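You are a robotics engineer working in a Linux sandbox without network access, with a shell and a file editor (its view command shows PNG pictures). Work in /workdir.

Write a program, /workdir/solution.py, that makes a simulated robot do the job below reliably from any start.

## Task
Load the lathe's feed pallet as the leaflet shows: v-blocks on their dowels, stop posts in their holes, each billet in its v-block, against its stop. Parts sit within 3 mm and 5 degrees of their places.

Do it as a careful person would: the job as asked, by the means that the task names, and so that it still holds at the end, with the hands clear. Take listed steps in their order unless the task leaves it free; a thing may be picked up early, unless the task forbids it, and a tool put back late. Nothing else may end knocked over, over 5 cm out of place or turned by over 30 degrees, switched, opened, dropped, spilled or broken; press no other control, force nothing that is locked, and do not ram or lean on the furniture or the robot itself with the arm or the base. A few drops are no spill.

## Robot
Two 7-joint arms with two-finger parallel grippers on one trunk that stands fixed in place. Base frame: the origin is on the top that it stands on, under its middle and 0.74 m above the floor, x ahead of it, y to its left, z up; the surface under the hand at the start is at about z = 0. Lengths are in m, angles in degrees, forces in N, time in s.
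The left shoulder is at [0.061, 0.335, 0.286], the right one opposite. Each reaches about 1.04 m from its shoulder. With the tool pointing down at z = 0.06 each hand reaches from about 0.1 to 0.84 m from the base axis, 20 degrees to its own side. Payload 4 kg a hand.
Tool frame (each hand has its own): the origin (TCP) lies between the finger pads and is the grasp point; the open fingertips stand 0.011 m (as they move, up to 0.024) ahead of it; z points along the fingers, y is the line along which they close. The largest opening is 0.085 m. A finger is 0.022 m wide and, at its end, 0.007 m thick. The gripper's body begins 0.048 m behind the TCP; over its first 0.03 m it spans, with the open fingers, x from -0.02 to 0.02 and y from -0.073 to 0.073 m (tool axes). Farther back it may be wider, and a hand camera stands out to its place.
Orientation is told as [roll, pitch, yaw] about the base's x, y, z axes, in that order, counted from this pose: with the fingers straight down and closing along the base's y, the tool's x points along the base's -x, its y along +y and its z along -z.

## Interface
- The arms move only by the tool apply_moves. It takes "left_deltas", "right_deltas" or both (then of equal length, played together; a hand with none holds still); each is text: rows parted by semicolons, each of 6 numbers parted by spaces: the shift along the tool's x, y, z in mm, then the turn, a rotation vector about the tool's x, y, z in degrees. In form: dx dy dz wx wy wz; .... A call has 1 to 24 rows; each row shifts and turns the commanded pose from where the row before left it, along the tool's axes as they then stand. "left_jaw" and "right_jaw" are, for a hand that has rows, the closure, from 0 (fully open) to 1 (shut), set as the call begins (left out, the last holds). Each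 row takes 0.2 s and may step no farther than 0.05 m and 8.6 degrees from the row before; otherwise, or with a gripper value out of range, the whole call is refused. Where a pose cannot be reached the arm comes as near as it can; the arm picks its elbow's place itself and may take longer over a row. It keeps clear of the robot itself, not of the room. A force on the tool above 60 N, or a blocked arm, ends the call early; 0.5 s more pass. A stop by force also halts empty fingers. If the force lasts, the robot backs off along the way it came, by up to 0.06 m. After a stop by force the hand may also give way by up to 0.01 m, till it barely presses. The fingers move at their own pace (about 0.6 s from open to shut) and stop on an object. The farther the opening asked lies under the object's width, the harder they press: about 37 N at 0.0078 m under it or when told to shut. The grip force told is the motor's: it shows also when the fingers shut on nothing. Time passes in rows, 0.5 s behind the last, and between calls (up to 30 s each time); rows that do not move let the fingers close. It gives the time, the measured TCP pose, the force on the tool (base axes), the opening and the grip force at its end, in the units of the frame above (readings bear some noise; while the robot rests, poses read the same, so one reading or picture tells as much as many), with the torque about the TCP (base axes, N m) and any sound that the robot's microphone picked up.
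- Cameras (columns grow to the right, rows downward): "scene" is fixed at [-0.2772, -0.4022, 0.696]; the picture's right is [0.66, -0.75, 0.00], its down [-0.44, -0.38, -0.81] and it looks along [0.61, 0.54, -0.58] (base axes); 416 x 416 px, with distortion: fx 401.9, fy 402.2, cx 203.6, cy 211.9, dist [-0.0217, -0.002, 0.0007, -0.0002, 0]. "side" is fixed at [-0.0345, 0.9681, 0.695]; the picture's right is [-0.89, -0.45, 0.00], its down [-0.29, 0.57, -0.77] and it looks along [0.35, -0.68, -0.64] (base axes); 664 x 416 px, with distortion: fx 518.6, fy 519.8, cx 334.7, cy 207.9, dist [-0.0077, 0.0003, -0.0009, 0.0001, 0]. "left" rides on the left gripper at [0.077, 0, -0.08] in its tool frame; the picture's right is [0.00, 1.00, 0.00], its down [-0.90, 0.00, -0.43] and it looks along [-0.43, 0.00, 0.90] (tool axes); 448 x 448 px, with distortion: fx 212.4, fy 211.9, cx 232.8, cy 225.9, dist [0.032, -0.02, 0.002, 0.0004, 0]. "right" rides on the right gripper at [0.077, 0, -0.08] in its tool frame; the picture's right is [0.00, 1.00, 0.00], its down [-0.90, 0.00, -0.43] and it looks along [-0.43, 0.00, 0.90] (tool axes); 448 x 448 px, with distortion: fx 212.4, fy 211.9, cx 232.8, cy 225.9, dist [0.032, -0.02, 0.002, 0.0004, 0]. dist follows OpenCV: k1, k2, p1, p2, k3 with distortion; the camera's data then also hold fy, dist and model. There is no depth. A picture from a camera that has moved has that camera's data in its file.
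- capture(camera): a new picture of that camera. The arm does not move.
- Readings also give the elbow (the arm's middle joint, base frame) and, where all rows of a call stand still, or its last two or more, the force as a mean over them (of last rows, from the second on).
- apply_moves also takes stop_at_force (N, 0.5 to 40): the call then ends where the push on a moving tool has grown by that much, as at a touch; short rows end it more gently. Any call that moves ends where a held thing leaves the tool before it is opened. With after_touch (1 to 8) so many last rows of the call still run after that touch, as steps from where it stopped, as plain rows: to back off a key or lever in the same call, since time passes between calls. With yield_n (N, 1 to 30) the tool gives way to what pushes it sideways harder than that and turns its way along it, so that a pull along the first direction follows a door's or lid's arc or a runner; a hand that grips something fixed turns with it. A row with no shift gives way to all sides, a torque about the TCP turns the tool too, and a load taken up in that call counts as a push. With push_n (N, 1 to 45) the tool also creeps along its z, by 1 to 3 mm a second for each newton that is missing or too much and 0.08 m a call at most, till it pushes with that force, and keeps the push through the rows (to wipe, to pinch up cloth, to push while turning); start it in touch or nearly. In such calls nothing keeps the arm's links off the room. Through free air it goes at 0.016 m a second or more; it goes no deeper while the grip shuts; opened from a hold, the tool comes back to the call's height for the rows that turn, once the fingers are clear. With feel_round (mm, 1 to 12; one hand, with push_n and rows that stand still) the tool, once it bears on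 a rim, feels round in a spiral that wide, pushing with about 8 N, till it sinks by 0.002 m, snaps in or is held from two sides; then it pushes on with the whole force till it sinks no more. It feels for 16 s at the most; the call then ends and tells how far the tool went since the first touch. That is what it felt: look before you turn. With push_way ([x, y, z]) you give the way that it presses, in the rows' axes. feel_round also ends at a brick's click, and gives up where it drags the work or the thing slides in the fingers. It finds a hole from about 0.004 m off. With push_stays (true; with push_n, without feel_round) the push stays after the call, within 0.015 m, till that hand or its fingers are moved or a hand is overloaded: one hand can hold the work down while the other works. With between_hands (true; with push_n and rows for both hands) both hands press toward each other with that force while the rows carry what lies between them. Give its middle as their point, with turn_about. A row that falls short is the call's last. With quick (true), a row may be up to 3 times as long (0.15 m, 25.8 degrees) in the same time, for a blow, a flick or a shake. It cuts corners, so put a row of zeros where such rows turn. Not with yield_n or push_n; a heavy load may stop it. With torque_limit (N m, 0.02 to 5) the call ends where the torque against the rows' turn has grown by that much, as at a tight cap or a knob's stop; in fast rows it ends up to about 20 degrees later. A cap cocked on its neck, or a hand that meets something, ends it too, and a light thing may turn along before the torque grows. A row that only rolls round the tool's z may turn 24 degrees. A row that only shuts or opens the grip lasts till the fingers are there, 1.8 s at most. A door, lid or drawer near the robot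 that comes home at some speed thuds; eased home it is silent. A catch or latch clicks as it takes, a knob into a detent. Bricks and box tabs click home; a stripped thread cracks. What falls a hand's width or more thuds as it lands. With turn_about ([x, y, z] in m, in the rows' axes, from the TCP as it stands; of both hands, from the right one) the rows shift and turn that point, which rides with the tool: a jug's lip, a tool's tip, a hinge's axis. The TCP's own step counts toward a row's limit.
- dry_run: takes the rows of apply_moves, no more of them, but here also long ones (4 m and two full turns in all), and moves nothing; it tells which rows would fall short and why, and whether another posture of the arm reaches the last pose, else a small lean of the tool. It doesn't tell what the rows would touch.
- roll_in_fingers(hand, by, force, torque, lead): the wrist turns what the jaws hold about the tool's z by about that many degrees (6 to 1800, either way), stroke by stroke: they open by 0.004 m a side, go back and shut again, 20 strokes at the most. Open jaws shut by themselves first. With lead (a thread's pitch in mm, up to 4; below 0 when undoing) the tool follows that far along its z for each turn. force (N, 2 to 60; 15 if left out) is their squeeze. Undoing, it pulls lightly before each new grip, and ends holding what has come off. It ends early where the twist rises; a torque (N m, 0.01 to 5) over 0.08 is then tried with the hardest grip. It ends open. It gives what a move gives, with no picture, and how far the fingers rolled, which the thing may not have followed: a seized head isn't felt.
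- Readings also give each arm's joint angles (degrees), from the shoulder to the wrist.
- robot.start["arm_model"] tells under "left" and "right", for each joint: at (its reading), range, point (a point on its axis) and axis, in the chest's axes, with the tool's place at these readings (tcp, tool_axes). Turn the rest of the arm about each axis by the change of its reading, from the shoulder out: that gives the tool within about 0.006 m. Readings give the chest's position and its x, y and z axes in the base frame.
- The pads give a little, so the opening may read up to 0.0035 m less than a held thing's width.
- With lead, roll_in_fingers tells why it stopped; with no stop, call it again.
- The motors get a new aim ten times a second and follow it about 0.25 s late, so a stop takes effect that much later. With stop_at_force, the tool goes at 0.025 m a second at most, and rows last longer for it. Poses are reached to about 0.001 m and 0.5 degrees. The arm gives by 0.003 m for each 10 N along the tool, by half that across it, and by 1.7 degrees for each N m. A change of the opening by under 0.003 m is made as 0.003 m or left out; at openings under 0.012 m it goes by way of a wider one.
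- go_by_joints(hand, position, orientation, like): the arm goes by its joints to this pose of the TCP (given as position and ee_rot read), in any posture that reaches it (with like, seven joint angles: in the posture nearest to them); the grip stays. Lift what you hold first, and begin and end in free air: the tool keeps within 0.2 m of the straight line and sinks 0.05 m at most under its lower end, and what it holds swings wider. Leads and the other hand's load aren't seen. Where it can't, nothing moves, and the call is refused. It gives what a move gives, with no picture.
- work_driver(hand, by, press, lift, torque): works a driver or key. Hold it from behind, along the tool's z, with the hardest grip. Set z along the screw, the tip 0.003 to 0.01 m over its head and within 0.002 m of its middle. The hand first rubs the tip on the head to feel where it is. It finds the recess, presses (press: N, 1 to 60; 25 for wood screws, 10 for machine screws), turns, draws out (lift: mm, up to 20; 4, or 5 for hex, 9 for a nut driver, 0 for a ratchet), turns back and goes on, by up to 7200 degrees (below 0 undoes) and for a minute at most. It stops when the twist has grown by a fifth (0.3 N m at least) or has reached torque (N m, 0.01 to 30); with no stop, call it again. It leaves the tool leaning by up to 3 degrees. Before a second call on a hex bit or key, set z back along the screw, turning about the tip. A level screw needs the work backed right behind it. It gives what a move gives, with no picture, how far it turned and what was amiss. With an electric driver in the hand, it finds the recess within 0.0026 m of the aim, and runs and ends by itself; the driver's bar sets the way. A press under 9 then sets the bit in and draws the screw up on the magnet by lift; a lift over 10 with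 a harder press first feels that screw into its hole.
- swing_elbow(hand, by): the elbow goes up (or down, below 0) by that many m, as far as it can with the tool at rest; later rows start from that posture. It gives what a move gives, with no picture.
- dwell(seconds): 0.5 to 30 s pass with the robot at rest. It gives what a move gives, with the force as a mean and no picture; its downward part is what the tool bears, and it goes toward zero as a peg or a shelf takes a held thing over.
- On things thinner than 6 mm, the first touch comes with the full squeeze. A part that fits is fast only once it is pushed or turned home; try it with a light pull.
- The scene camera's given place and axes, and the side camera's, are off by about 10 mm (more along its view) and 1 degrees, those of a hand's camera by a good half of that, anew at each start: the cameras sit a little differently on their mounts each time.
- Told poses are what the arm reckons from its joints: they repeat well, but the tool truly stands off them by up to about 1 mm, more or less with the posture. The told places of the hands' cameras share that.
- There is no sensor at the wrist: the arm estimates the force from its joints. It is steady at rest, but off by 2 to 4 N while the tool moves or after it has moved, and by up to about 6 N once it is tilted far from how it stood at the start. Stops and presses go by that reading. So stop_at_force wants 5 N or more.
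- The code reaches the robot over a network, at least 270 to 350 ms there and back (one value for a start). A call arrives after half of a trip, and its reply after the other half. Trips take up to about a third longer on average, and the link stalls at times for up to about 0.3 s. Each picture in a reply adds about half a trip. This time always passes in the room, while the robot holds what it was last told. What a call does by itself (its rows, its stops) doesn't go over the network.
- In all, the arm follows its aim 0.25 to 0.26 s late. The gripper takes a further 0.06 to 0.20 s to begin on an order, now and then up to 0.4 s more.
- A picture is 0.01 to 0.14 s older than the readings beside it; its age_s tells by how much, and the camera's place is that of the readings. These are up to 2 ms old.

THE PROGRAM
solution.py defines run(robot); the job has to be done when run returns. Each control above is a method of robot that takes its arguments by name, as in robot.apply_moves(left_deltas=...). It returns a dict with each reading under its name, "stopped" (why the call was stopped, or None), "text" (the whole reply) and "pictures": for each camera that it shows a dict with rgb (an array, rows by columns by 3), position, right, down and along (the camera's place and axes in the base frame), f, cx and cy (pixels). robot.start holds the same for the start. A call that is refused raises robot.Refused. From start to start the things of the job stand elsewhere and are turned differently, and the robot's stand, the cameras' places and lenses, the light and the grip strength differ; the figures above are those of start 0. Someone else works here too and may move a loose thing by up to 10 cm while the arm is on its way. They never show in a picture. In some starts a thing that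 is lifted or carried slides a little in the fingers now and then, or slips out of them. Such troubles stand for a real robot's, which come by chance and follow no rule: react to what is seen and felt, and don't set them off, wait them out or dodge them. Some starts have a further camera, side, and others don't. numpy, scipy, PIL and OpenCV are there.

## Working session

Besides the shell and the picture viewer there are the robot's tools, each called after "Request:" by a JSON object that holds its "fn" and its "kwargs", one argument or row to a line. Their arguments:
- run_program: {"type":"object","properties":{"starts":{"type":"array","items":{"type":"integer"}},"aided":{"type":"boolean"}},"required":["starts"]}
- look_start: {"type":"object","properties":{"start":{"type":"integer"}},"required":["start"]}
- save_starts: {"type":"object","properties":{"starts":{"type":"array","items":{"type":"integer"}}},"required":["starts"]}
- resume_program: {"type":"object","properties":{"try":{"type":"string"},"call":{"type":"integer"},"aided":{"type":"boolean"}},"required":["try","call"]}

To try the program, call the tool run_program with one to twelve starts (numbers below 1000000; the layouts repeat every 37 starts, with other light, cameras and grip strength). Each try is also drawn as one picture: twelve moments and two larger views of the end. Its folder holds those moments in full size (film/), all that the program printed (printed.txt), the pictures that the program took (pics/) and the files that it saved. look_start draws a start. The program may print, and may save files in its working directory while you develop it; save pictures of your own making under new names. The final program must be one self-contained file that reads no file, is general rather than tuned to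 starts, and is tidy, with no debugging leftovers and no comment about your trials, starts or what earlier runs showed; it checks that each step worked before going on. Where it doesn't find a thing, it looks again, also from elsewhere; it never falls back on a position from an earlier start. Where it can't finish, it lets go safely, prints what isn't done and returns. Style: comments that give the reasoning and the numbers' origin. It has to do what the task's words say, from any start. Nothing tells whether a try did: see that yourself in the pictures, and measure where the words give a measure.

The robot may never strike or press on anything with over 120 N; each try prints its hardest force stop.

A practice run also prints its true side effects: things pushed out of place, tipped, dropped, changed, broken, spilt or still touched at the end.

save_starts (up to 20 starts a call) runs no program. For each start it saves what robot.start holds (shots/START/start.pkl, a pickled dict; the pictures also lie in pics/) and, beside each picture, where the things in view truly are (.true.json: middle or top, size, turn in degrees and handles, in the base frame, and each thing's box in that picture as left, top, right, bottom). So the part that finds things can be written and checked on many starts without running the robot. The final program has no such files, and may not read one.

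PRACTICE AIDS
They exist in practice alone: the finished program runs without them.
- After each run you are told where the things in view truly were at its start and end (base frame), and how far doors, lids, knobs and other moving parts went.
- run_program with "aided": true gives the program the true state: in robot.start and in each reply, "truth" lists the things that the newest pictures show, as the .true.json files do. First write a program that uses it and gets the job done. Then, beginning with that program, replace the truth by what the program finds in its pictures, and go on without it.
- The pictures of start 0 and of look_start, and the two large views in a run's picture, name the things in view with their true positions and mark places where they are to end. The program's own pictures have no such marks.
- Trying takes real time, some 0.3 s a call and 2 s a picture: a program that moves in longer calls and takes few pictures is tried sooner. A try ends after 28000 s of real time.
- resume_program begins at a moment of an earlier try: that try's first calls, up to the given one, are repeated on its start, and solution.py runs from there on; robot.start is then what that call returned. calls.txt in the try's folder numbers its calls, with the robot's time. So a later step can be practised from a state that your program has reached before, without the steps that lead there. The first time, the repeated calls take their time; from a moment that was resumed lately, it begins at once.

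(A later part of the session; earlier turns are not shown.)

Request:
{"fn": "run_program", "kwargs": {
  "starts": [4,5,6,7,8,9,10,11],
  "aided": true
}}

```text
start 4: the program ran to its end; ended at 303 s after 170 calls; force stops 0; side effects: none; picture: runs/011_start4/film.png
truly, at the start (base frame, m): pallet plate middle [0.277, 0.112, 0.015], turned 102.0 degrees; blue v-block middle [0.401, 0.385, 0.017], turned -72.0 degrees; stop post middle [0.465, 0.188, 0.038], turned -90.0 degrees; aluminium billet middle [0.38, -0.21, 0.034], turned -90.0 degrees; green v-block middle [0.385, 0.559, 0.013], turned -26.0 degrees; stop post middle [0.465, 0.144, 0.038], turned -90.0 degrees; copper billet middle [0.473, -0.108, 0.014], turned -14.0 degrees; red v-block middle [0.514, 0.468, 0.016], turned -71.0 degrees; stop post middle [0.465, 0.1, 0.038], turned -90.0 degrees; nylon billet middle [0.256, -0.21, 0.031], turned -90.0 degrees; yellow v-block middle [0.183, 0.387, 0.014], turned 177.0 degrees; stop post middle [0.465, 0.056, 0.038], turned -90.0 degrees; steel billet middle [0.664, -0.193, 0.016], turned -135.0 degrees; white v-block middle [0.491, 0.276, 0.012], turned 125.0 degrees; stop post middle [0.465, 0.012, 0.038], turned -90.0 degrees; brass billet middle [0.318, -0.21, 0.022], turned -90.0 degrees
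truly, at the end (base frame, m): pallet plate middle [0.277, 0.112, 0.015], turned 102.0 degrees; blue v-block middle [0.401, 0.385, 0.017], turned -72.0 degrees; stop post middle [0.465, 0.188, 0.038], turned -90.0 degrees; aluminium billet middle [0.38, -0.21, 0.034], turned -90.0 degrees; green v-block middle [0.385, 0.559, 0.013], turned -26.0 degrees; stop post middle [0.465, 0.144, 0.038], turned -90.0 degrees; copper billet middle [0.473, -0.108, 0.014], turned -14.0 degrees; red v-block middle [0.514, 0.468, 0.016], turned -71.0 degrees; stop post middle [0.465, 0.1, 0.038], turned -90.0 degrees; nylon billet middle [0.256, -0.21, 0.031], turned -90.0 degrees; yellow v-block middle [0.183, 0.387, 0.014], turned 177.0 degrees; stop post middle [0.465, 0.056, 0.038], turned -90.0 degrees; steel billet middle [0.664, -0.193, 0.016], turned -135.0 degrees; white v-block middle [0.491, 0.276, 0.012], turned 125.0 degrees; stop post middle [0.465, 0.012, 0.038], turned -90.0 degrees; brass billet middle [0.318, -0.21, 0.022], turned -90.0 degrees
Trouble: there is no way to take the blue v-block.
Trouble: there is no way to take the blue v-block.
Trouble: there is no way to take the blue v-block.
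Trouble: there is no way to take the blue v-block.
Trouble: there is no way to take the blue v-block.
Trouble: there is no way to take the blue v-block.
Trouble: there is no way to take the blue v-block.
Not done: blue v-block, green v-block, red v-block, yellow v-block, white v-block, stop post 1, stop post 2, stop post 3, stop post 4, stop post 5, aluminium billet, nylon billet, brass billet, copper billet, steel billet

start 5: the program ran to its end; ended at 356 s after 171 calls; force stops 0; side effects: none; picture: runs/011_start5/film.png
truly, at the start (base frame, m): pallet plate middle [0.537, 0.153, 0.015], turned -95.0 degrees; blue v-block middle [0.827, -0.104, 0.017], turned 150.0 degrees; stop post middle [0.638, -0.115, 0.038], turned 180.0 degrees; aluminium billet middle [0.24, -0.03, 0.034], turned -180.0 degrees; green v-block middle [0.968, 0.094, 0.013], turned -102.0 degrees; stop post middle [0.594, -0.115, 0.038], turned 180.0 degrees; copper billet middle [0.376, -0.14, 0.014], turned 152.0 degrees; red v-block middle [0.889, -0.245, 0.016], turned -14.0 degrees; stop post middle [0.55, -0.115, 0.038], turned 180.0 degrees; nylon billet middle [0.187, 0.122, 0.02], turned 86.0 degrees; yellow v-block middle [0.713, 0.064, 0.014], turned 107.0 degrees; stop post middle [0.506, -0.115, 0.038], turned 180.0 degrees; steel billet middle [0.143, -0.153, 0.016], turned 159.0 degrees; white v-block middle [0.726, -0.05, 0.012], turned -34.0 degrees; stop post middle [0.462, -0.115, 0.038], turned -180.0 degrees; brass billet middle [0.176, 0.029, 0.019], turned -175.0 degrees
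truly, at the end (base frame, m): pallet plate middle [0.537, 0.153, 0.015], turned -95.0 degrees; blue v-block middle [0.827, -0.104, 0.017], turned 150.0 degrees; stop post middle [0.638, -0.115, 0.038], turned 180.0 degrees; aluminium billet middle [0.24, -0.03, 0.034], turned -180.0 degrees; green v-block middle [0.968, 0.094, 0.013], turned -102.0 degrees; stop post middle [0.594, -0.115, 0.038], turned 180.0 degrees; copper billet middle [0.376, -0.14, 0.014], turned 152.0 degrees; red v-block middle [0.889, -0.245, 0.016], turned -14.0 degrees; stop post middle [0.55, -0.115, 0.038], turned 180.0 degrees; nylon billet middle [0.187, 0.122, 0.02], turned 86.0 degrees; yellow v-block middle [0.692, 0.113, 0.014], turned 105.0 degrees; stop post middle [0.506, -0.115, 0.038], turned 180.0 degrees; steel billet middle [0.143, -0.153, 0.016], turned 159.0 degrees; white v-block middle [0.726, -0.05, 0.012], turned -34.0 degrees; stop post middle [0.462, -0.115, 0.038], turned -180.0 degrees; brass billet middle [0.176, 0.029, 0.019], turned -175.0 degrees
Trouble: there is no way to take the yellow v-block.
Trouble: there is no way to take the yellow v-block.
Trouble: there is no way to take the yellow v-block.
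Trouble: there is no way to take the yellow v-block.
Trouble: there is no way to take the yellow v-block.
Trouble: there is no way to take the yellow v-block.
Trouble: there is no way to take the yellow v-block.
Not done: blue v-block, green v-block, red v-block, yellow v-block, white v-block, stop post 1, stop post 2, stop post 3, stop post 4, stop post 5, aluminium billet, nylon billet, brass billet, copper billet, steel billet

start 6: the program ran to its end; ended at 384 s after 209 calls; force stops 0; side effects: none; picture: runs/011_start6/film.png
truly, at the start (base frame, m): pallet plate middle [0.278, 0.111, 0.015], turned -82.0 degrees; blue v-block middle [0.441, 0.397, 0.017], turned -97.0 degrees; stop post middle [0.465, 0.188, 0.038], turned -90.0 degrees; aluminium billet middle [0.38, -0.21, 0.034], turned -90.0 degrees; green v-block middle [0.224, 0.517, 0.013], turned -54.0 degrees; stop post middle [0.465, 0.144, 0.038], turned -90.0 degrees; copper billet middle [0.481, -0.081, 0.014], turned -85.0 degrees; red v-block middle [0.463, 0.523, 0.016], turned 62.0 degrees; stop post middle [0.465, 0.1, 0.038], turned -90.0 degrees; nylon billet middle [0.256, -0.21, 0.031], turned -90.0 degrees; yellow v-block middle [0.2, 0.393, 0.014], turned 82.0 degrees; stop post middle [0.465, 0.056, 0.038], turned -90.0 degrees; steel billet middle [0.632, -0.172, 0.016], turned -164.0 degrees; white v-block middle [0.464, 0.285, 0.012], turned 37.0 degrees; stop post middle [0.465, 0.012, 0.038], turned -90.0 degrees; brass billet middle [0.318, -0.21, 0.022], turned -90.0 degrees
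truly, at the end (base frame, m): pallet plate middle [0.278, 0.111, 0.015], turned -82.0 degrees; blue v-block middle [0.253, 0.261, 0.036], turned -82.0 degrees; stop post middle [0.465, 0.188, 0.038], turned -90.0 degrees; aluminium billet middle [0.38, -0.21, 0.034], turned -90.0 degrees; green v-block middle [0.264, 0.186, 0.032], turned -81.0 degrees; stop post middle [0.465, 0.144, 0.038], turned -90.0 degrees; copper billet middle [0.481, -0.081, 0.014], turned -85.0 degrees; red v-block middle [0.463, 0.523, 0.016], turned 62.0 degrees; stop post middle [0.465, 0.1, 0.038], turned -90.0 degrees; nylon billet middle [0.256, -0.21, 0.031], turned -90.0 degrees; yellow v-block middle [0.2, 0.393, 0.014], turned 82.0 degrees; stop post middle [0.465, 0.056, 0.038], turned -90.0 degrees; steel billet middle [0.632, -0.172, 0.016], turned -164.0 degrees; white v-block middle [0.464, 0.285, 0.012], turned 37.0 degrees; stop post middle [0.465, 0.012, 0.038], turned -90.0 degrees; brass billet middle [0.318, -0.21, 0.022], turned -90.0 degrees
Trouble: there is no way to take the red v-block.
Trouble: there is no way to take the red v-block.
Trouble: there is no way to take the red v-block.
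Trouble: there is no way to take the red v-block.
Trouble: there is no way to take the red v-block.
Trouble: there is no way to take the red v-block.
Trouble: there is no way to take the red v-block.
Not done: red v-block, yellow v-block, white v-block, stop post 1, stop post 2, stop post 3, stop post 4, stop post 5, aluminium billet, nylon billet, brass billet, copper billet, steel billet

start 7: the program ran to its end; ended at 331 s after 170 calls; force stops 0; side effects: none; picture: runs/011_start7/film.png
truly, at the start (base frame, m): pallet plate middle [0.267, 0.181, 0.015], turned -111.0 degrees; blue v-block middle [0.468, 0.498, 0.017], turned -92.0 degrees; stop post middle [0.465, 0.288, 0.038], turned -90.0 degrees; aluminium billet middle [0.38, -0.11, 0.034], turned -90.0 degrees; green v-block middle [0.356, 0.466, 0.013], turned 172.0 degrees; stop post middle [0.465, 0.244, 0.038], turned -90.0 degrees; copper billet middle [0.442, -0.11, 0.024], turned -90.0 degrees; red v-block middle [0.541, 0.603, 0.016], turned -24.0 degrees; stop post middle [0.465, 0.2, 0.038], turned -90.0 degrees; nylon billet middle [0.159, -0.097, 0.02], turned -28.0 degrees; yellow v-block middle [0.213, 0.459, 0.014], turned -94.0 degrees; stop post middle [0.465, 0.156, 0.038], turned -90.0 degrees; steel billet middle [0.516, 0.022, 0.016], turned -48.0 degrees; white v-block middle [0.476, 0.382, 0.012], turned -143.0 degrees; stop post middle [0.465, 0.112, 0.038], turned -90.0 degrees; brass billet middle [0.318, -0.11, 0.022], turned -90.0 degrees
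truly, at the end (base frame, m): pallet plate middle [0.267, 0.181, 0.015], turned -111.0 degrees; blue v-block middle [0.468, 0.498, 0.017], turned -92.0 degrees; stop post middle [0.465, 0.288, 0.038], turned -90.0 degrees; aluminium billet middle [0.38, -0.11, 0.034], turned -90.0 degrees; green v-block middle [0.356, 0.466, 0.013], turned 172.0 degrees; stop post middle [0.465, 0.244, 0.038], turned -90.0 degrees; copper billet middle [0.442, -0.11, 0.024], turned -90.0 degrees; red v-block middle [0.541, 0.603, 0.016], turned -24.0 degrees; stop post middle [0.465, 0.2, 0.038], turned -90.0 degrees; nylon billet middle [0.159, -0.097, 0.02], turned -28.0 degrees; yellow v-block middle [0.213, 0.459, 0.014], turned -94.0 degrees; stop post middle [0.465, 0.156, 0.038], turned -90.0 degrees; steel billet middle [0.516, 0.022, 0.016], turned -48.0 degrees; white v-block middle [0.476, 0.382, 0.012], turned -143.0 degrees; stop post middle [0.465, 0.112, 0.038], turned -90.0 degrees; brass billet middle [0.318, -0.11, 0.022], turned -90.0 degrees
Trouble: there is no way to take the blue v-block.
Trouble: there is no way to take the blue v-block.
Trouble: there is no way to take the blue v-block.
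Trouble: there is no way to take the blue v-block.
Trouble: there is no way to take the blue v-block.
Trouble: there is no way to take the blue v-block.
Trouble: there is no way to take the blue v-block.
Not done: blue v-block, green v-block, red v-block, yellow v-block, white v-block, stop post 1, stop post 2, stop post 3, stop post 4, stop post 5, aluminium billet, nylon billet, brass billet, copper billet, steel billet

start 8: the program ran to its end; ended at 322 s after 171 calls; force stops 0; side effects: none; picture: runs/011_start8/film.png
truly, at the start (base frame, m): pallet plate middle [0.248, -0.018, 0.015], turned 71.0 degrees; blue v-block middle [0.557, 0.279, 0.017], turned 52.0 degrees; stop post middle [0.465, 0.088, 0.038], turned -90.0 degrees; aluminium billet middle [0.38, -0.31, 0.034], turned -90.0 degrees; green v-block middle [0.451, 0.355, 0.013], turned -71.0 degrees; stop post middle [0.465, 0.044, 0.038], turned -90.0 degrees; copper billet middle [0.442, -0.31, 0.024], turned -90.0 degrees; red v-block middle [0.625, 0.388, 0.016], turned 162.0 degrees; stop post middle [0.465, 0.0, 0.038], turned -90.0 degrees; nylon billet middle [0.256, -0.31, 0.031], turned -90.0 degrees; yellow v-block middle [0.332, 0.315, 0.014], turned 50.0 degrees; stop post middle [0.465, -0.044, 0.038], turned -90.0 degrees; steel billet middle [0.504, -0.176, 0.016], turned 93.0 degrees; white v-block middle [0.441, 0.223, 0.012], turned 1.0 degrees; stop post middle [0.465, -0.088, 0.038], turned -90.0 degrees; brass billet middle [0.318, -0.31, 0.022], turned -90.0 degrees
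truly, at the end (base frame, m): pallet plate middle [0.248, -0.018, 0.015], turned 71.0 degrees; blue v-block middle [0.557, 0.279, 0.017], turned 52.0 degrees; stop post middle [0.465, 0.088, 0.038], turned -90.0 degrees; aluminium billet middle [0.38, -0.31, 0.034], turned -90.0 degrees; green v-block middle [0.451, 0.355, 0.013], turned -71.0 degrees; stop post middle [0.465, 0.044, 0.038], turned -90.0 degrees; copper billet middle [0.442, -0.31, 0.024], turned -90.0 degrees; red v-block middle [0.625, 0.388, 0.016], turned 162.0 degrees; stop post middle [0.465, 0.0, 0.038], turned -90.0 degrees; nylon billet middle [0.256, -0.31, 0.031], turned -90.0 degrees; yellow v-block middle [0.332, 0.315, 0.014], turned 50.0 degrees; stop post middle [0.465, -0.044, 0.038], turned -90.0 degrees; steel billet middle [0.504, -0.176, 0.016], turned 93.0 degrees; white v-block middle [0.441, 0.223, 0.012], turned 1.0 degrees; stop post middle [0.465, -0.088, 0.038], turned -90.0 degrees; brass billet middle [0.318, -0.31, 0.022], turned -90.0 degrees
Trouble: there is no way to take the blue v-block.
Trouble: there is no way to take the blue v-block.
Trouble: there is no way to take the blue v-block.
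Trouble: there is no way to take the blue v-block.
Trouble: there is no way to take the blue v-block.
Trouble: there is no way to take the blue v-block.
Trouble: there is no way to take the blue v-block.
Not done: blue v-block, green v-block, red v-block, yellow v-block, white v-block, stop post 1, stop post 2, stop post 3, stop post 4, stop post 5, aluminium billet, nylon billet, brass billet, copper billet, steel billet

start 9: the program ran to its end; ended at 329 s after 170 calls; force stops 0; side effects: none; picture: runs/011_start9/film.png
truly, at the start (base frame, m): pallet plate middle [0.269, 0.114, 0.015], turned -86.0 degrees; blue v-block middle [0.495, 0.396, 0.017], turned -107.0 degrees; stop post middle [0.415, 0.188, 0.038], turned -90.0 degrees; aluminium billet middle [0.33, -0.21, 0.034], turned -90.0 degrees; green v-block middle [0.147, 0.536, 0.013], turned 92.0 degrees; stop post middle [0.415, 0.144, 0.038], turned -90.0 degrees; copper billet middle [0.44, -0.112, 0.014], turned 69.0 degrees; red v-block middle [0.402, 0.563, 0.016], turned 47.0 degrees; stop post middle [0.415, 0.1, 0.038], turned -90.0 degrees; nylon billet middle [0.122, -0.126, 0.02], turned 105.0 degrees; yellow v-block middle [0.327, 0.402, 0.014], turned -42.0 degrees; stop post middle [0.415, 0.056, 0.038], turned -90.0 degrees; steel billet middle [0.454, -0.21, 0.027], turned -90.0 degrees; white v-block middle [0.429, 0.295, 0.012], turned -86.0 degrees; stop post middle [0.415, 0.012, 0.038], turned -90.0 degrees; brass billet middle [0.268, -0.21, 0.022], turned -90.0 degrees
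truly, at the end (base frame, m): pallet plate middle [0.269, 0.114, 0.015], turned -86.0 degrees; blue v-block middle [0.495, 0.396, 0.017], turned -107.0 degrees; stop post middle [0.415, 0.188, 0.038], turned -90.0 degrees; aluminium billet middle [0.33, -0.21, 0.034], turned -90.0 degrees; green v-block middle [0.147, 0.536, 0.013], turned 92.0 degrees; stop post middle [0.415, 0.144, 0.038], turned -90.0 degrees; copper billet middle [0.44, -0.112, 0.014], turned 69.0 degrees; red v-block middle [0.402, 0.563, 0.016], turned 47.0 degrees; stop post middle [0.415, 0.1, 0.038], turned -90.0 degrees; nylon billet middle [0.122, -0.126, 0.02], turned 105.0 degrees; yellow v-block middle [0.327, 0.402, 0.014], turned -42.0 degrees; stop post middle [0.415, 0.056, 0.038], turned -90.0 degrees; steel billet middle [0.454, -0.21, 0.027], turned -90.0 degrees; white v-block middle [0.429, 0.295, 0.012], turned -86.0 degrees; stop post middle [0.415, 0.012, 0.038], turned -90.0 degrees; brass billet middle [0.268, -0.21, 0.022], turned -90.0 degrees
Trouble: there is no way to take the blue v-block.
Trouble: there is no way to take the blue v-block.
Trouble: there is no way to take the blue v-block.
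Trouble: there is no way to take the blue v-block.
Trouble: there is no way to take the blue v-block.
Trouble: there is no way to take the blue v-block.
Trouble: there is no way to take the blue v-block.
Not done: blue v-block, green v-block, red v-block, yellow v-block, white v-block, stop post 1, stop post 2, stop post 3, stop post 4, stop post 5, aluminium billet, nylon billet, brass billet, copper billet, steel billet

start 10: the program ran to its end; ended at 357 s after 187 calls; force stops 0; side effects: none; picture: runs/011_start10/film.png
truly, at the start (base frame, m): pallet plate middle [0.248, 0.078, 0.015], turned -96.0 degrees; blue v-block middle [0.399, 0.413, 0.017], turned -95.0 degrees; stop post middle [0.415, 0.188, 0.038], turned -90.0 degrees; aluminium billet middle [0.33, -0.21, 0.034], turned -90.0 degrees; green v-block middle [0.185, 0.519, 0.013], turned -142.0 degrees; stop post middle [0.415, 0.144, 0.038], turned -90.0 degrees; copper billet middle [0.453, -0.098, 0.014], turned -42.0 degrees; red v-block middle [0.489, 0.509, 0.016], turned -96.0 degrees; stop post middle [0.415, 0.1, 0.038], turned -90.0 degrees; nylon billet middle [0.052, -0.217, 0.02], turned -84.0 degrees; yellow v-block middle [0.245, 0.34, 0.014], turned -49.0 degrees; stop post middle [0.415, 0.056, 0.038], turned -90.0 degrees; steel billet middle [0.513, -0.217, 0.021], turned 22.0 degrees; white v-block middle [0.416, 0.278, 0.012], turned -74.0 degrees; stop post middle [0.415, 0.012, 0.038], turned -90.0 degrees; brass billet middle [0.268, -0.21, 0.022], turned -90.0 degrees
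truly, at the end (base frame, m): pallet plate middle [0.248, 0.078, 0.015], turned -96.0 degrees; blue v-block middle [0.261, 0.23, 0.036], turned -96.0 degrees; stop post middle [0.415, 0.188, 0.038], turned -90.0 degrees; aluminium billet middle [0.33, -0.21, 0.034], turned -90.0 degrees; green v-block middle [0.185, 0.519, 0.013], turned -142.0 degrees; stop post middle [0.415, 0.144, 0.038], turned -90.0 degrees; copper billet middle [0.453, -0.098, 0.014], turned -42.0 degrees; red v-block middle [0.489, 0.509, 0.016], turned -96.0 degrees; stop post middle [0.415, 0.1, 0.038], turned -90.0 degrees; nylon billet middle [0.052, -0.217, 0.02], turned -84.0 degrees; yellow v-block middle [0.245, 0.34, 0.014], turned -49.0 degrees; stop post middle [0.415, 0.056, 0.038], turned -90.0 degrees; steel billet middle [0.513, -0.217, 0.021], turned 22.0 degrees; white v-block middle [0.416, 0.278, 0.012], turned -74.0 degrees; stop post middle [0.415, 0.012, 0.038], turned -90.0 degrees; brass billet middle [0.268, -0.21, 0.022], turned -90.0 degrees
Trouble: there is no way to take the green v-block.
Trouble: there is no way to take the green v-block.
Trouble: there is no way to take the green v-block.
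Trouble: there is no way to take the green v-block.
Trouble: there is no way to take the green v-block.
Trouble: there is no way to take the green v-block.
Trouble: there is no way to take the green v-block.
Not done: green v-block, red v-block, yellow v-block, white v-block, stop post 1, stop post 2, stop post 3, stop post 4, stop post 5, aluminium billet, nylon billet, brass billet, copper billet, steel billet

start 11: the program ran to its end; ended at 315 s after 170 calls; force stops 0; side effects: none; picture: runs/011_start11/film.png
truly, at the start (base frame, m): pallet plate middle [0.295, 0.198, 0.015], turned -91.0 degrees; blue v-block middle [0.449, 0.486, 0.017], turned -79.0 degrees; stop post middle [0.465, 0.288, 0.038], turned -90.0 degrees; aluminium billet middle [0.404, -0.202, 0.023], turned 175.0 degrees; green v-block middle [0.276, 0.687, 0.013], turned 76.0 degrees; stop post middle [0.465, 0.244, 0.038], turned -90.0 degrees; copper billet middle [0.442, -0.11, 0.024], turned -90.0 degrees; red v-block middle [0.51, 0.64, 0.016], turned -155.0 degrees; stop post middle [0.465, 0.2, 0.038], turned -90.0 degrees; nylon billet middle [0.199, -0.153, 0.02], turned -74.0 degrees; yellow v-block middle [0.246, 0.488, 0.014], turned -80.0 degrees; stop post middle [0.465, 0.156, 0.038], turned -90.0 degrees; steel billet middle [0.445, -0.001, 0.016], turned -125.0 degrees; white v-block middle [0.43, 0.391, 0.012], turned 8.0 degrees; stop post middle [0.465, 0.112, 0.038], turned -90.0 degrees; brass billet middle [0.318, -0.11, 0.022], turned -90.0 degrees
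truly, at the end (base frame, m): pallet plate middle [0.295, 0.198, 0.015], turned -91.0 degrees; blue v-block middle [0.449, 0.486, 0.017], turned -79.0 degrees; stop post middle [0.465, 0.288, 0.038], turned -90.0 degrees; aluminium billet middle [0.404, -0.202, 0.023], turned 175.0 degrees; green v-block middle [0.276, 0.687, 0.013], turned 76.0 degrees; stop post middle [0.465, 0.244, 0.038], turned -90.0 degrees; copper billet middle [0.442, -0.11, 0.024], turned -90.0 degrees; red v-block middle [0.51, 0.64, 0.016], turned -155.0 degrees; stop post middle [0.465, 0.2, 0.038], turned -90.0 degrees; nylon billet middle [0.199, -0.153, 0.02], turned -74.0 degrees; yellow v-block middle [0.246, 0.488, 0.014], turned -80.0 degrees; stop post middle [0.465, 0.156, 0.038], turned -90.0 degrees; steel billet middle [0.445, -0.001, 0.016], turned -125.0 degrees; white v-block middle [0.43, 0.391, 0.012], turned 8.0 degrees; stop post middle [0.465, 0.112, 0.038], turned -90.0 degrees; brass billet middle [0.318, -0.11, 0.022], turned -90.0 degrees
Trouble: there is no way to take the blue v-block.
Trouble: there is no way to take the blue v-block.
Trouble: there is no way to take the blue v-block.
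Trouble: there is no way to take the blue v-block.
Trouble: there is no way to take the blue v-block.
Trouble: there is no way to take the blue v-block.
Trouble: there is no way to take the blue v-block.
Not done: blue v-block, green v-block, red v-block, yellow v-block, white v-block, stop post 1, stop post 2, stop post 3, stop post 4, stop post 5, aluminium billet, nylon billet, brass billet, copper billet, steel billet
```

```bash
cd /workdir; sed -n 15,34p runs/011_start4/log.txt | cut -c1-150
```

```text
49 106s plan blue v-block 0.64 left [0.39, 9.95, 0.03, -1.19, 7.91, 188.57] (0.048, 0.064, False)
54 130s refit blue v-block 0.88 moved(3.2 1.1 -0.4)0.3deg err(-0.1 -1.4 -0.2) tilt 0
54 130s plan blue v-block 3.08 right [0.7, 72.51, 0.03, -20.16, -14.79, 306.27] (0.048, 0.064, False)
54 130s plan blue v-block 0.31 left [0.39, 10.06, 0.03, -1.21, 7.91, 188.72] (0.048, 0.064, False)
58 136s refit blue v-block 0.86 moved(0.1 0.0 0.2)0.1deg err(0.0 -1.4 -0.0) tilt 0
58 136s plan blue v-block 3.09 right [0.7, 72.51, 0.03, -20.18, -14.76, 306.2] (0.048, 0.064, False)
58 136s plan blue v-block 0.31 left [0.39, 10.06, 0.03, -1.2, 7.91, 188.65] (0.048, 0.064, False)
62 141s refit blue v-block 0.85 moved(-0.1 -0.1 -0.1)0.0deg err(-0.1 -1.5 -0.1) tilt 0
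62 141s plan blue v-block 3.08 right [0.7, 72.51, 0.03, -20.16, -14.78, 306.24] (0.048, 0.064, False)
62 141s plan blue v-block 0.31 left [0.39, 10.05, 0.03, -1.21, 7.91, 188.71] (0.048, 0.064, False)
66 146s refit blue v-block 0.87 moved(-0.1 -0.2 -0.4)0.0deg err(-0.2 -1.7 -0.5) tilt 0
66 146s plan blue v-block 3.07 right [0.7, 72.52, 0.03, -20.17, -14.77, 306.21] (0.048, 0.064, False)
66 146s plan blue v-block 0.31 left [0.39, 10.03, 0.03, -1.21, 7.91, 188.71] (0.048, 0.064, False)
66 146s TROUBLE there is no way to take the blue v-block
67 150s plan blue v-block 0.31 left [0.39, 10.03, 0.03, -1.21, 7.91, 188.71] (0.048, 0.064, False)
71 154s refit blue v-block 0.85 moved(-0.1 0.0 -0.2)0.0deg err(-0.3 -1.6 -0.7) tilt 0
71 154s plan blue v-block 3.07 right [0.7, 72.53, 0.03, -20.17, -14.77, 306.21] (0.048, 0.064, False)
71 154s plan blue v-block 0.31 left [0.39, 10.03, 0.03, -1.21, 7.91, 188.7] (0.048, 0.064, False)
75 160s refit blue v-block 0.86 moved(0.4 0.2 0.6)0.0deg err(0.1 -1.4 -0.1) tilt 0
75 160s plan blue v-block 3.09 right [0.7, 72.5, 0.03, -20.17, -14.77, 306.21] (0.048, 0.064, False)
```

```bash
cd /workdir; ls dev dev/parts runs | head -120; wc -l dev/parts/*; cat dev/parts/i_job.py
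```

```text
dev:
a.png
b.png
ba.py
bak
base.py
build.sh
cal.pkl
cam.py
data.py
he0.pkl
kin0.py
lib.py
mkcal.py
mont.py
old_job.py
old_view.py
parts
rec.py
side0.png
side1.png
side2.png
stub.py
sub.py
survey_collector.py
t_find.py
t_fit.py
t_fit2.py
t_fix.py
t_model.py
t_plan.py
t_scene.py
t_vis.py
tab.py

dev/parts:
a_head.py
b_geom.py
c_shapes.py
d_view.py
e_arm.py
f_parts.py
f_search.py
g_plan.py
h_scene.py
i_job.py

runs:
002_start1
004_start0
005_start0
006_start0
007_start10
007_start5
008_start0
008_start13
008_start17
008_start23
008_start24
008_start26
008_start28
008_start29
008_start30
008_start32
008_start35
008_start7
009_start36
010_start0
010_start1
010_start2
010_start3
011_start10
011_start11
011_start4
011_start5
011_start6
011_start7
011_start8
011_start9
   18 dev/parts/a_head.py
  155 dev/parts/b_geom.py
  136 dev/parts/c_shapes.py
  226 dev/parts/d_view.py
  191 dev/parts/e_arm.py
  120 dev/parts/f_parts.py
  124 dev/parts/f_search.py
  129 dev/parts/g_plan.py
  164 dev/parts/h_scene.py
  381 dev/parts/i_job.py
 1644 total
# ------------------------------------------------------------------- the job

# Views of the bench from well over the leaflet's top (0.26), as polar poses of the left hand.
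SURVEY = [(0.34, -7, 0.40, 0, 0, 27), (0.33, 2, 0.40, -10, 0, 98),
          (0.23, -28, 0.38, 5, -9, 208), (0.44, -40, 0.36, 14, 5, 290)]
WIDER = [(0.50, -30, 0.38, 0, -10, 180), (0.52, 0, 0.38, 0, -10, 90), (0.36, 0, 0.38, 0, 0, 270)]
TOUCH = 8           # a force that is surely a touch: the reading drifts by up to 4 N in a move
TRIES = 7           # of fetching one part, before the job is given up




def mirrored(side, polar):
    s = MIRROR[side]
    return np.multiply(polar, (1, s, 1, s, 1, s)) + (0, 0, 0, 0, 0, 180 - 180 * s)


class Job:
    def __init__(self, robot):
        self.scene = Scene()
        self.arms = {side: Arm(robot, side) for side in SHOULDER}
        self.working = None         # the arm that has the bench; the other one is parked

    # ---- getting about

    def travel(self, arm, goal, gap=None):
        other = next(a for a in self.arms.values() if a is not arm)
        poses = route(arm, goal, self.scene.obstacles(arm.load) + other.body(), max(arm.gap, gap or 0))
        if poses is None:
            raise Trouble(f"no clear way for the {arm.side} hand")
        if not arm.follow(poses + [goal], gap):
            raise Trouble(f"the {arm.side} hand was {arm.stopped}")
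        distance, angle = apart(arm.pose, goal)
        arm.aim = arm.pose
        if distance > 0.008 or angle > 4:
            raise Trouble(f"the {arm.side} hand fell short")

    def park(self, arm):
        """Out to the arm's own side, as far as the wall allows."""
        for bearing in (60, 30, 0, -15):
            goal = from_polar(arm.side, mirrored(arm.side, (0.34, bearing, 0.34, 0, 0, 180)))
            points = np.vstack([hand_points(goal, OPEN), link_points(arm.side, goal)])
            if clearance(points, self.scene.backdrop, 0.1) > 0.075:
                break
        self.travel(arm, goal, OPEN)

    def use(self, side):
        if self.working not in (None, self.arms[side]):
            self.park(self.working)
        self.working = self.arms[side]
        return self.working

    def look_at(self, point, height, spin, sides=SHOULDER):
        """A view of a point of the bench, from a height or as near above it as there is room; or None."""
        def dislike(side):
            return abs(norm((point - SHOULDER[side])[:2]) - 0.45) + 0.1 * (self.arms[side] is not self.working)

        for extra, side in itertools.product((0, 0.08, 0.18), sorted(sides, key=dislike)):
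            goal = pointing(side, point, height + extra, spin)
            obstacles = self.scene.obstacles()
            if (strain(side, goal) < 0.9 and clearance(hand_points(goal, OPEN), obstacles) > 0.02
                    and clearance(link_points(side, goal), obstacles, 0.1) > 0.08):
                with suppress(Trouble):
                    self.travel(self.use(side), goal, OPEN)
                    return self.working.look()
        return None

    # ---- finding things

    def survey(self, stops):
        """Views from high up, where no knowledge of the bench is needed."""
        views = []
        for side, arm in self.arms.items():
            for stop in stops:
                arm.follow(polar_path(side, [to_polar(side, arm.aim), mirrored(side, stop)], 0.04))
                arm.line(arm.aim)
                views.append(arm.look())
            arm.follow(polar_path(side, [to_polar(side, arm.aim), np.array((0.32, 0, 0.40, 0, 0, 180))], 0.04))
        return views

    def calibrate(self, side):
        """Find where a camera sits on its hand, from views of the pallet's rings from three sides."""
        arm, pallet = self.arms[side], self.scene.pallet
        views = []
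        for stops in (((0.20, 180), (0.13, 280), (0.12, 180), (0.13, 80)), ((0.16, 130), (0.16, 230))):
            views += filter(None, [self.look_at(pallet.pose[:3, 3], *stop, [side]) for stop in stops])
            for flip in (0, 180) if len(views) > 2 else ():
                mount, pose, support = fit_mount(views, pallet.shape, pallet.pose @ turn(flip * Z))
                if support > 0.7:
                    arm.camera.mount, pallet.pose = mount, pose
                    return views
        raise Trouble(f"the {side} camera could not be calibrated on the pallet")

    def begin(self):
        for side, arm in self.arms.items():
            first = from_polar(side, mirrored(side, SURVEY[0]))
            arm.line(shift(first[:3, 3] - arm.aim[:3, 3]) @ arm.aim, 0.04)
            arm.swing(first)
        views = self.survey(SURVEY)
        for arm in self.arms.values():
            arm.camera.bench = bench_tones([view for view in views if view.camera is arm.camera])
        if not self.scene.find_fixtures(views):
            views += self.survey(WIDER)
            if not self.scene.find_fixtures(views):
                raise Trouble("the pallet or the post rack was not found")
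        self.working = self.arms["left"]
        for side in ("right", "left"):
            views += self.calibrate(side)
        self.scene.refine_fixtures(views)
        for part in self.scene.missing():
            self.scene.find(part, views, self.scene.bench)

    def hunt(self, part):
        """Look for a part round where it was last seen, then all over the bench."""
        scene, views = self.scene, []
        if part.last_seen is not None:
            point = part.last_seen * (1, 1, 0)
            views += filter(None, [self.look_at(point, 0.16, spin) for spin in (240, 120)])
            if views and scene.find(part, views, (shift(point), 0.22, 0.22), fallen=True):
                return
        for point in scene.grid(0.3, 0.15):
            views += filter(None, [self.look_at(point, 0.25, 180)])
            if views and scene.find(part, views, scene.bench, fallen=part.last_seen is not None):
                return
        raise Trouble(f"the {part.name} was not found")

    # ---- fetching

    def plan(self, part):
        """The best (cost, side, tool pose, width, opening, detour) for taking a part toward its place."""
        def handicap(side, T):
            arm = self.arms[side]
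            change = 0.3 + 0.2 if arm is not self.working else 0.002 * apart(arm.aim, T)[1]
            failed = [apart(T, U) for s, U in part.failures if s == side]
            return change + 3 * sum(distance < 0.02 and angle < 20 for distance, angle in failed)

        scene = self.scene
        best = (*best_move(part, [(0, scene.seat(part))], scene.obstacles(part), handicap), False)
        if best[0] > 9:     # so awkward that it may be better to set it down and take it anew
            detour = best_move(part, scene.spare_seats(part), scene.obstacles(part), handicap)
            if detour[0] + 5 < best[0]:
                best = (detour[0] + 5, *detour[1:], True)
        return best

    def peek(self, arm, T):
        """A pose over a grip and to one side, so that this view and the next give a part's height."""
        def room(U):
            return clearance(hand_points(U, OPEN), self.scene.obstacles(), 0.03) - 0.02 * strain(arm.side, U) ** 2

        best = max((backed(shift(y * T[:3, 1]) @ T, 0.09) for y in (-0.07, 0.07)), key=room)
        return best if room(best) > 0.012 else backed(T, 0.09)

    def approach(self, part, plan):
        """Bring the open fingers over a part, measuring it on the way.  Returns the plan as it then stands."""
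        scene = self.scene
        for _ in range(4):
            if plan[0] == np.inf:
                break
            _, side, T, _, opening, _ = plan
            arm, views = self.use(side), []
            part.failures.append((side, T))         # till it proves to be within reach
            for stop, gap in ((self.peek(arm, T), OPEN), (backed(T, 0.04), opening)):
                self.travel(arm, stop, gap)
                views.append(arm.look())
                scene.check_round(T[:3, 3], views[-1], part)
                if not scene.check(part, views[-1]):
                    break
            else:
                scene.refit(part, views, part.doubt)
                plan = self.plan(part)
                if plan[0] < np.inf and plan[1] == side and np.less(apart(T, plan[2]), (0.025, 20)).all():
                    part.failures.pop()
                    return plan
            part.failures.pop()
            if part.pose is None:
                raise Trouble(f"the {part.name} is not where it was")
            plan = self.plan(part)
        raise Trouble(f"there is no way to take the {part.name}")

    def take(self, part, plan):
        """Grip a part and lift it.  Returns whether it is to be set down on the bench first."""
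        _, side, T, width, opening, detour = self.approach(part, plan)
        arm, grip = self.arms[side], inv(T) @ part.pose
        part.failures.append((side, T))             # till the part is up
        self.travel(arm, backed(T, 0.028), opening)
        arm.reach(backed(T, 0.028), 0.001)
        if not arm.line(T, 0.005, stop_at_force=TOUCH) and apart(arm.pose, T)[0] > 0.003:
            raise Trouble(f"the fingers met something at the {part.name}")
        arm.fingers(0)
        if not width - 0.004 < arm.gap < width + 0.002:     # the pads give by up to 3.5 mm
            arm.fingers(opening)
            raise Trouble(f"the fingers did not close on the {part.name} as they should")
        grip[[0, 2], 3] = (inv(arm.pose) @ part.pose)[[0, 2], 3]    # the pads centre it and square it
        arm.load, arm.grip, arm.width = part, grip, width
        part.held, part.pose = True, None
        start = arm.aim
        # Slowly at first: it may have to come out of a hole or off its dowels.
        if not arm.follow([raised(start, h) for h in (0.004, 0.008, 0.013, 0.02, 0.03, 0.045, HOVER)]):
            raise Trouble(f"lifting the {part.name}, the hand was {arm.stopped}")
        part.failures.pop()
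        return detour

    # ---- setting down

    def measure_load(self, arm, view):
        """Where the part sits in the fingers now: it may have slid between the pads, or turned there."""
        part = arm.load
        if not arm.holding():
            raise Trouble(f"the {part.name} has slipped out")
        ray = carry(arm.grip, part.shape.middle) - arm.camera.mount[:3, 3]
        axes = view.hand @ turn(angle_about(Z, ray, Y) * Y)
        (pose, support), wide = (fit_pose([view], part.shape, view.hand @ arm.grip,
                                          (slide, 0.0005, slide * part.ranging, 0.7, tilt, 0.7), axes=axes)
                                 for slide, tilt in ((0.002, 2), (0.006, 10)))
        if wide[1] > support + 0.08:
            pose, support = wide
        if support > 0.4:
            arm.grip = inv(view.hand) @ pose

    def choose_seat(self, arm, seats):
        """The plan's margin may be used up by now: a fingertip that touches down first does no harm."""
        obstacles = self.scene.obstacles(arm.load)
        seat = best_put(arm.side, arm.load, arm.grip, arm.width, seats, obstacles, least=-0.002)[1]
        if seat is None:
            raise Trouble(f"held as it is, the {arm.load.name} cannot be set down there")
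        return seat

    def release(self, arm, seat):
        """Let go of the part and draw back.  Returns a view of it."""
        part, start = arm.load, arm.aim
        arm.fingers(min(arm.width + 0.008, OPEN))
        arm.load, part.held, part.pose = None, False, part.normal(seat)
        arm.follow([backed(start, h) for h in (0.005, 0.012, 0.02, 0.03, 0.04, 0.04)])
        view = arm.look()
        arm.line(backed(start, HOVER))
        return view

    def set_aside(self, arm):
        """Set the held part down on a free patch of the bench."""
        part, scene = arm.load, self.scene
        seat = self.choose_seat(arm, scene.spare_seats(part))
        self.travel(arm, raised(seat @ inv(arm.grip), HOVER))
        view = arm.look()
        self.measure_load(arm, view)
        arm.reach(raised(seat @ inv(arm.grip), 0.012))
        arm.line(raised(seat @ inv(arm.grip), -0.003), 0.003, stop_at_force=TOUCH)
        self.release(arm, seat)

    def load(self, arm):
        """Set the held part in its place on the pallet."""
        part, scene = arm.load, self.scene
        short = -0.005 if isinstance(part, Billet) else 0   # a billet goes down well clear of its stop

        def tool(height):
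            return scene.pallet.pose @ shift(0, short, height) @ place @ inv(arm.grip)

        def measure():
            view = arm.look()
            self.measure_load(arm, view)
            if not scene.check_pallet(view, [(part.shape, view.hand @ arm.grip)]):
                raise Trouble("the pallet is not where it was")

        def is_in():
            return arm.holding() and arm.pose[2, 3] - tool(0)[2, 3] < 0.004

        for _ in range(4):
            place = inv(scene.pallet.pose) @ self.choose_seat(arm, [(0, scene.seat(part))])
            self.travel(arm, tool(HOVER))
            measure()
            if not np.less(apart(arm.pose, tool(HOVER)), (0.010, 6)).all():
                continue        # the part has slid or the pallet was moved: the way down is planned anew
            arm.reach(tool(part.lead + 0.008))
            measure()
            arm.reach(tool(part.lead + 0.003), 0.0005)
            arm.line(tool(-0.005), 0.003, stop_at_force=TOUCH)
            if arm.holding() and not is_in() and not short:
                arm.feel_in()
            if is_in():
                break
            arm.line(raised(arm.pose, HOVER), 0.01)
        else:
            raise Trouble(f"the {part.name} does not go into its place")
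        if short:
            self.slide_home(arm)
        view = self.release(arm, scene.pallet.pose @ place)
        scene.check_pallet(view)
        part.done = scene.seated(part, [view])

    def slide_home(self, arm):
        """Slide a billet along its groove till it just touches the stop, which a push would tip in its hole."""
        scene, part, view = self.scene, arm.load, arm.look()
        scene.check_pallet(view, [(part.shape, view.hand @ arm.grip)])
        felt = (inv(scene.seat(part)) @ view.hand @ arm.grip)[2, 3]
        gap, support = scene.stop_gap(part, [view], -felt)
        way = (gap if support > 0.4 else -felt) + 0.0003
        goal = shift(way * scene.pallet.pose[:3, 1] + 0.0003 * Z) @ arm.pose
        arm.aim = arm.pose
        arm.line(goal, 0.002)

    # ---- the whole

    def recover(self):
        """After a trouble: get the hand clear, and set down or account for what it held."""
        arm = self.working
        part = arm.load
        if part and not arm.holding():
            part.held, part.pose, arm.load = False, arm.pose @ arm.grip, None
            self.scene.lose(part)
        arm.aim = arm.pose
        rise = 0.12 - hand_points(arm.pose, arm.gap)[:, 2].min()
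        if rise > 0:
            arm.line(raised(arm.aim, rise) if arm.load else backed(arm.aim, rise), 0.01)
        if arm.load:
            self.set_aside(arm)

    def advance(self, parts):
        """Deal with one of the parts of a step: the first that is easy to take, or else the easiest."""
        plans = []
        for part in parts:
            if part.pose is None:
                part.tries += 1
                self.hunt(part)
            plans.append((self.plan(part), part))
            if plans[-1][0][0] < 3:
                break
        plan, part = min(plans, key=lambda option: option[0][0])
        part.tries += 1
        if self.take(part, plan):
            self.set_aside(self.working)
        else:
            self.load(self.working)

    def inspect(self):
        """Look the loaded pallet over; what has been nudged is done again."""
        scene = self.scene
        for stations in ((0, 1), (2, 3, 4)):
            point = carry(scene.pallet.pose, np.array([PITCH * (np.mean(stations) - 2), 0.02, 0]))
            views = list(filter(None, [self.look_at(point, 0.13, spin) for spin in (240, 120)]))
            if views and scene.check_pallet(views[-1]):
                for part in scene.parts:
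                    if part.done and part.station in stations and not isinstance(part, Block):
                        part.done = scene.seated(part, views)

    def work(self):
        parts = self.scene.parts
        while todo := [part for part in parts if not part.done]:
            if max(part.tries for part in todo) >= TRIES:
                return
            try:
                if self.working.load:
                    todo[0].tries += 1
                    self.recover()
                self.advance([part for part in todo if part.step == todo[0].step])
                if all(part.done for part in parts):
                    self.inspect()
            except Trouble as trouble:
                print(f"Trouble: {trouble}.")
                with suppress(Trouble):
                    self.recover()

    def finish(self):
        """Leave the hands empty and clear."""
        arm = self.working
        if arm and arm.load:
            arm.line(raised(arm.aim, -arm.aim[2, 3]), 0.01, stop_at_force=TOUCH)
            self.release(arm, arm.pose @ arm.grip)
        if arm:
            with suppress(Trouble):
                self.park(arm)


def run(robot):
    job = Job(robot)
    try:
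        job.begin()
        job.work()
    except (Trouble, robot.Refused) as trouble:
        print(f"Giving up: {trouble}.")
    job.finish()
    left = [part.name for part in job.scene.parts if not part.done]
    print("Not done: " + ", ".join(left) if left else "The pallet is loaded.")
```

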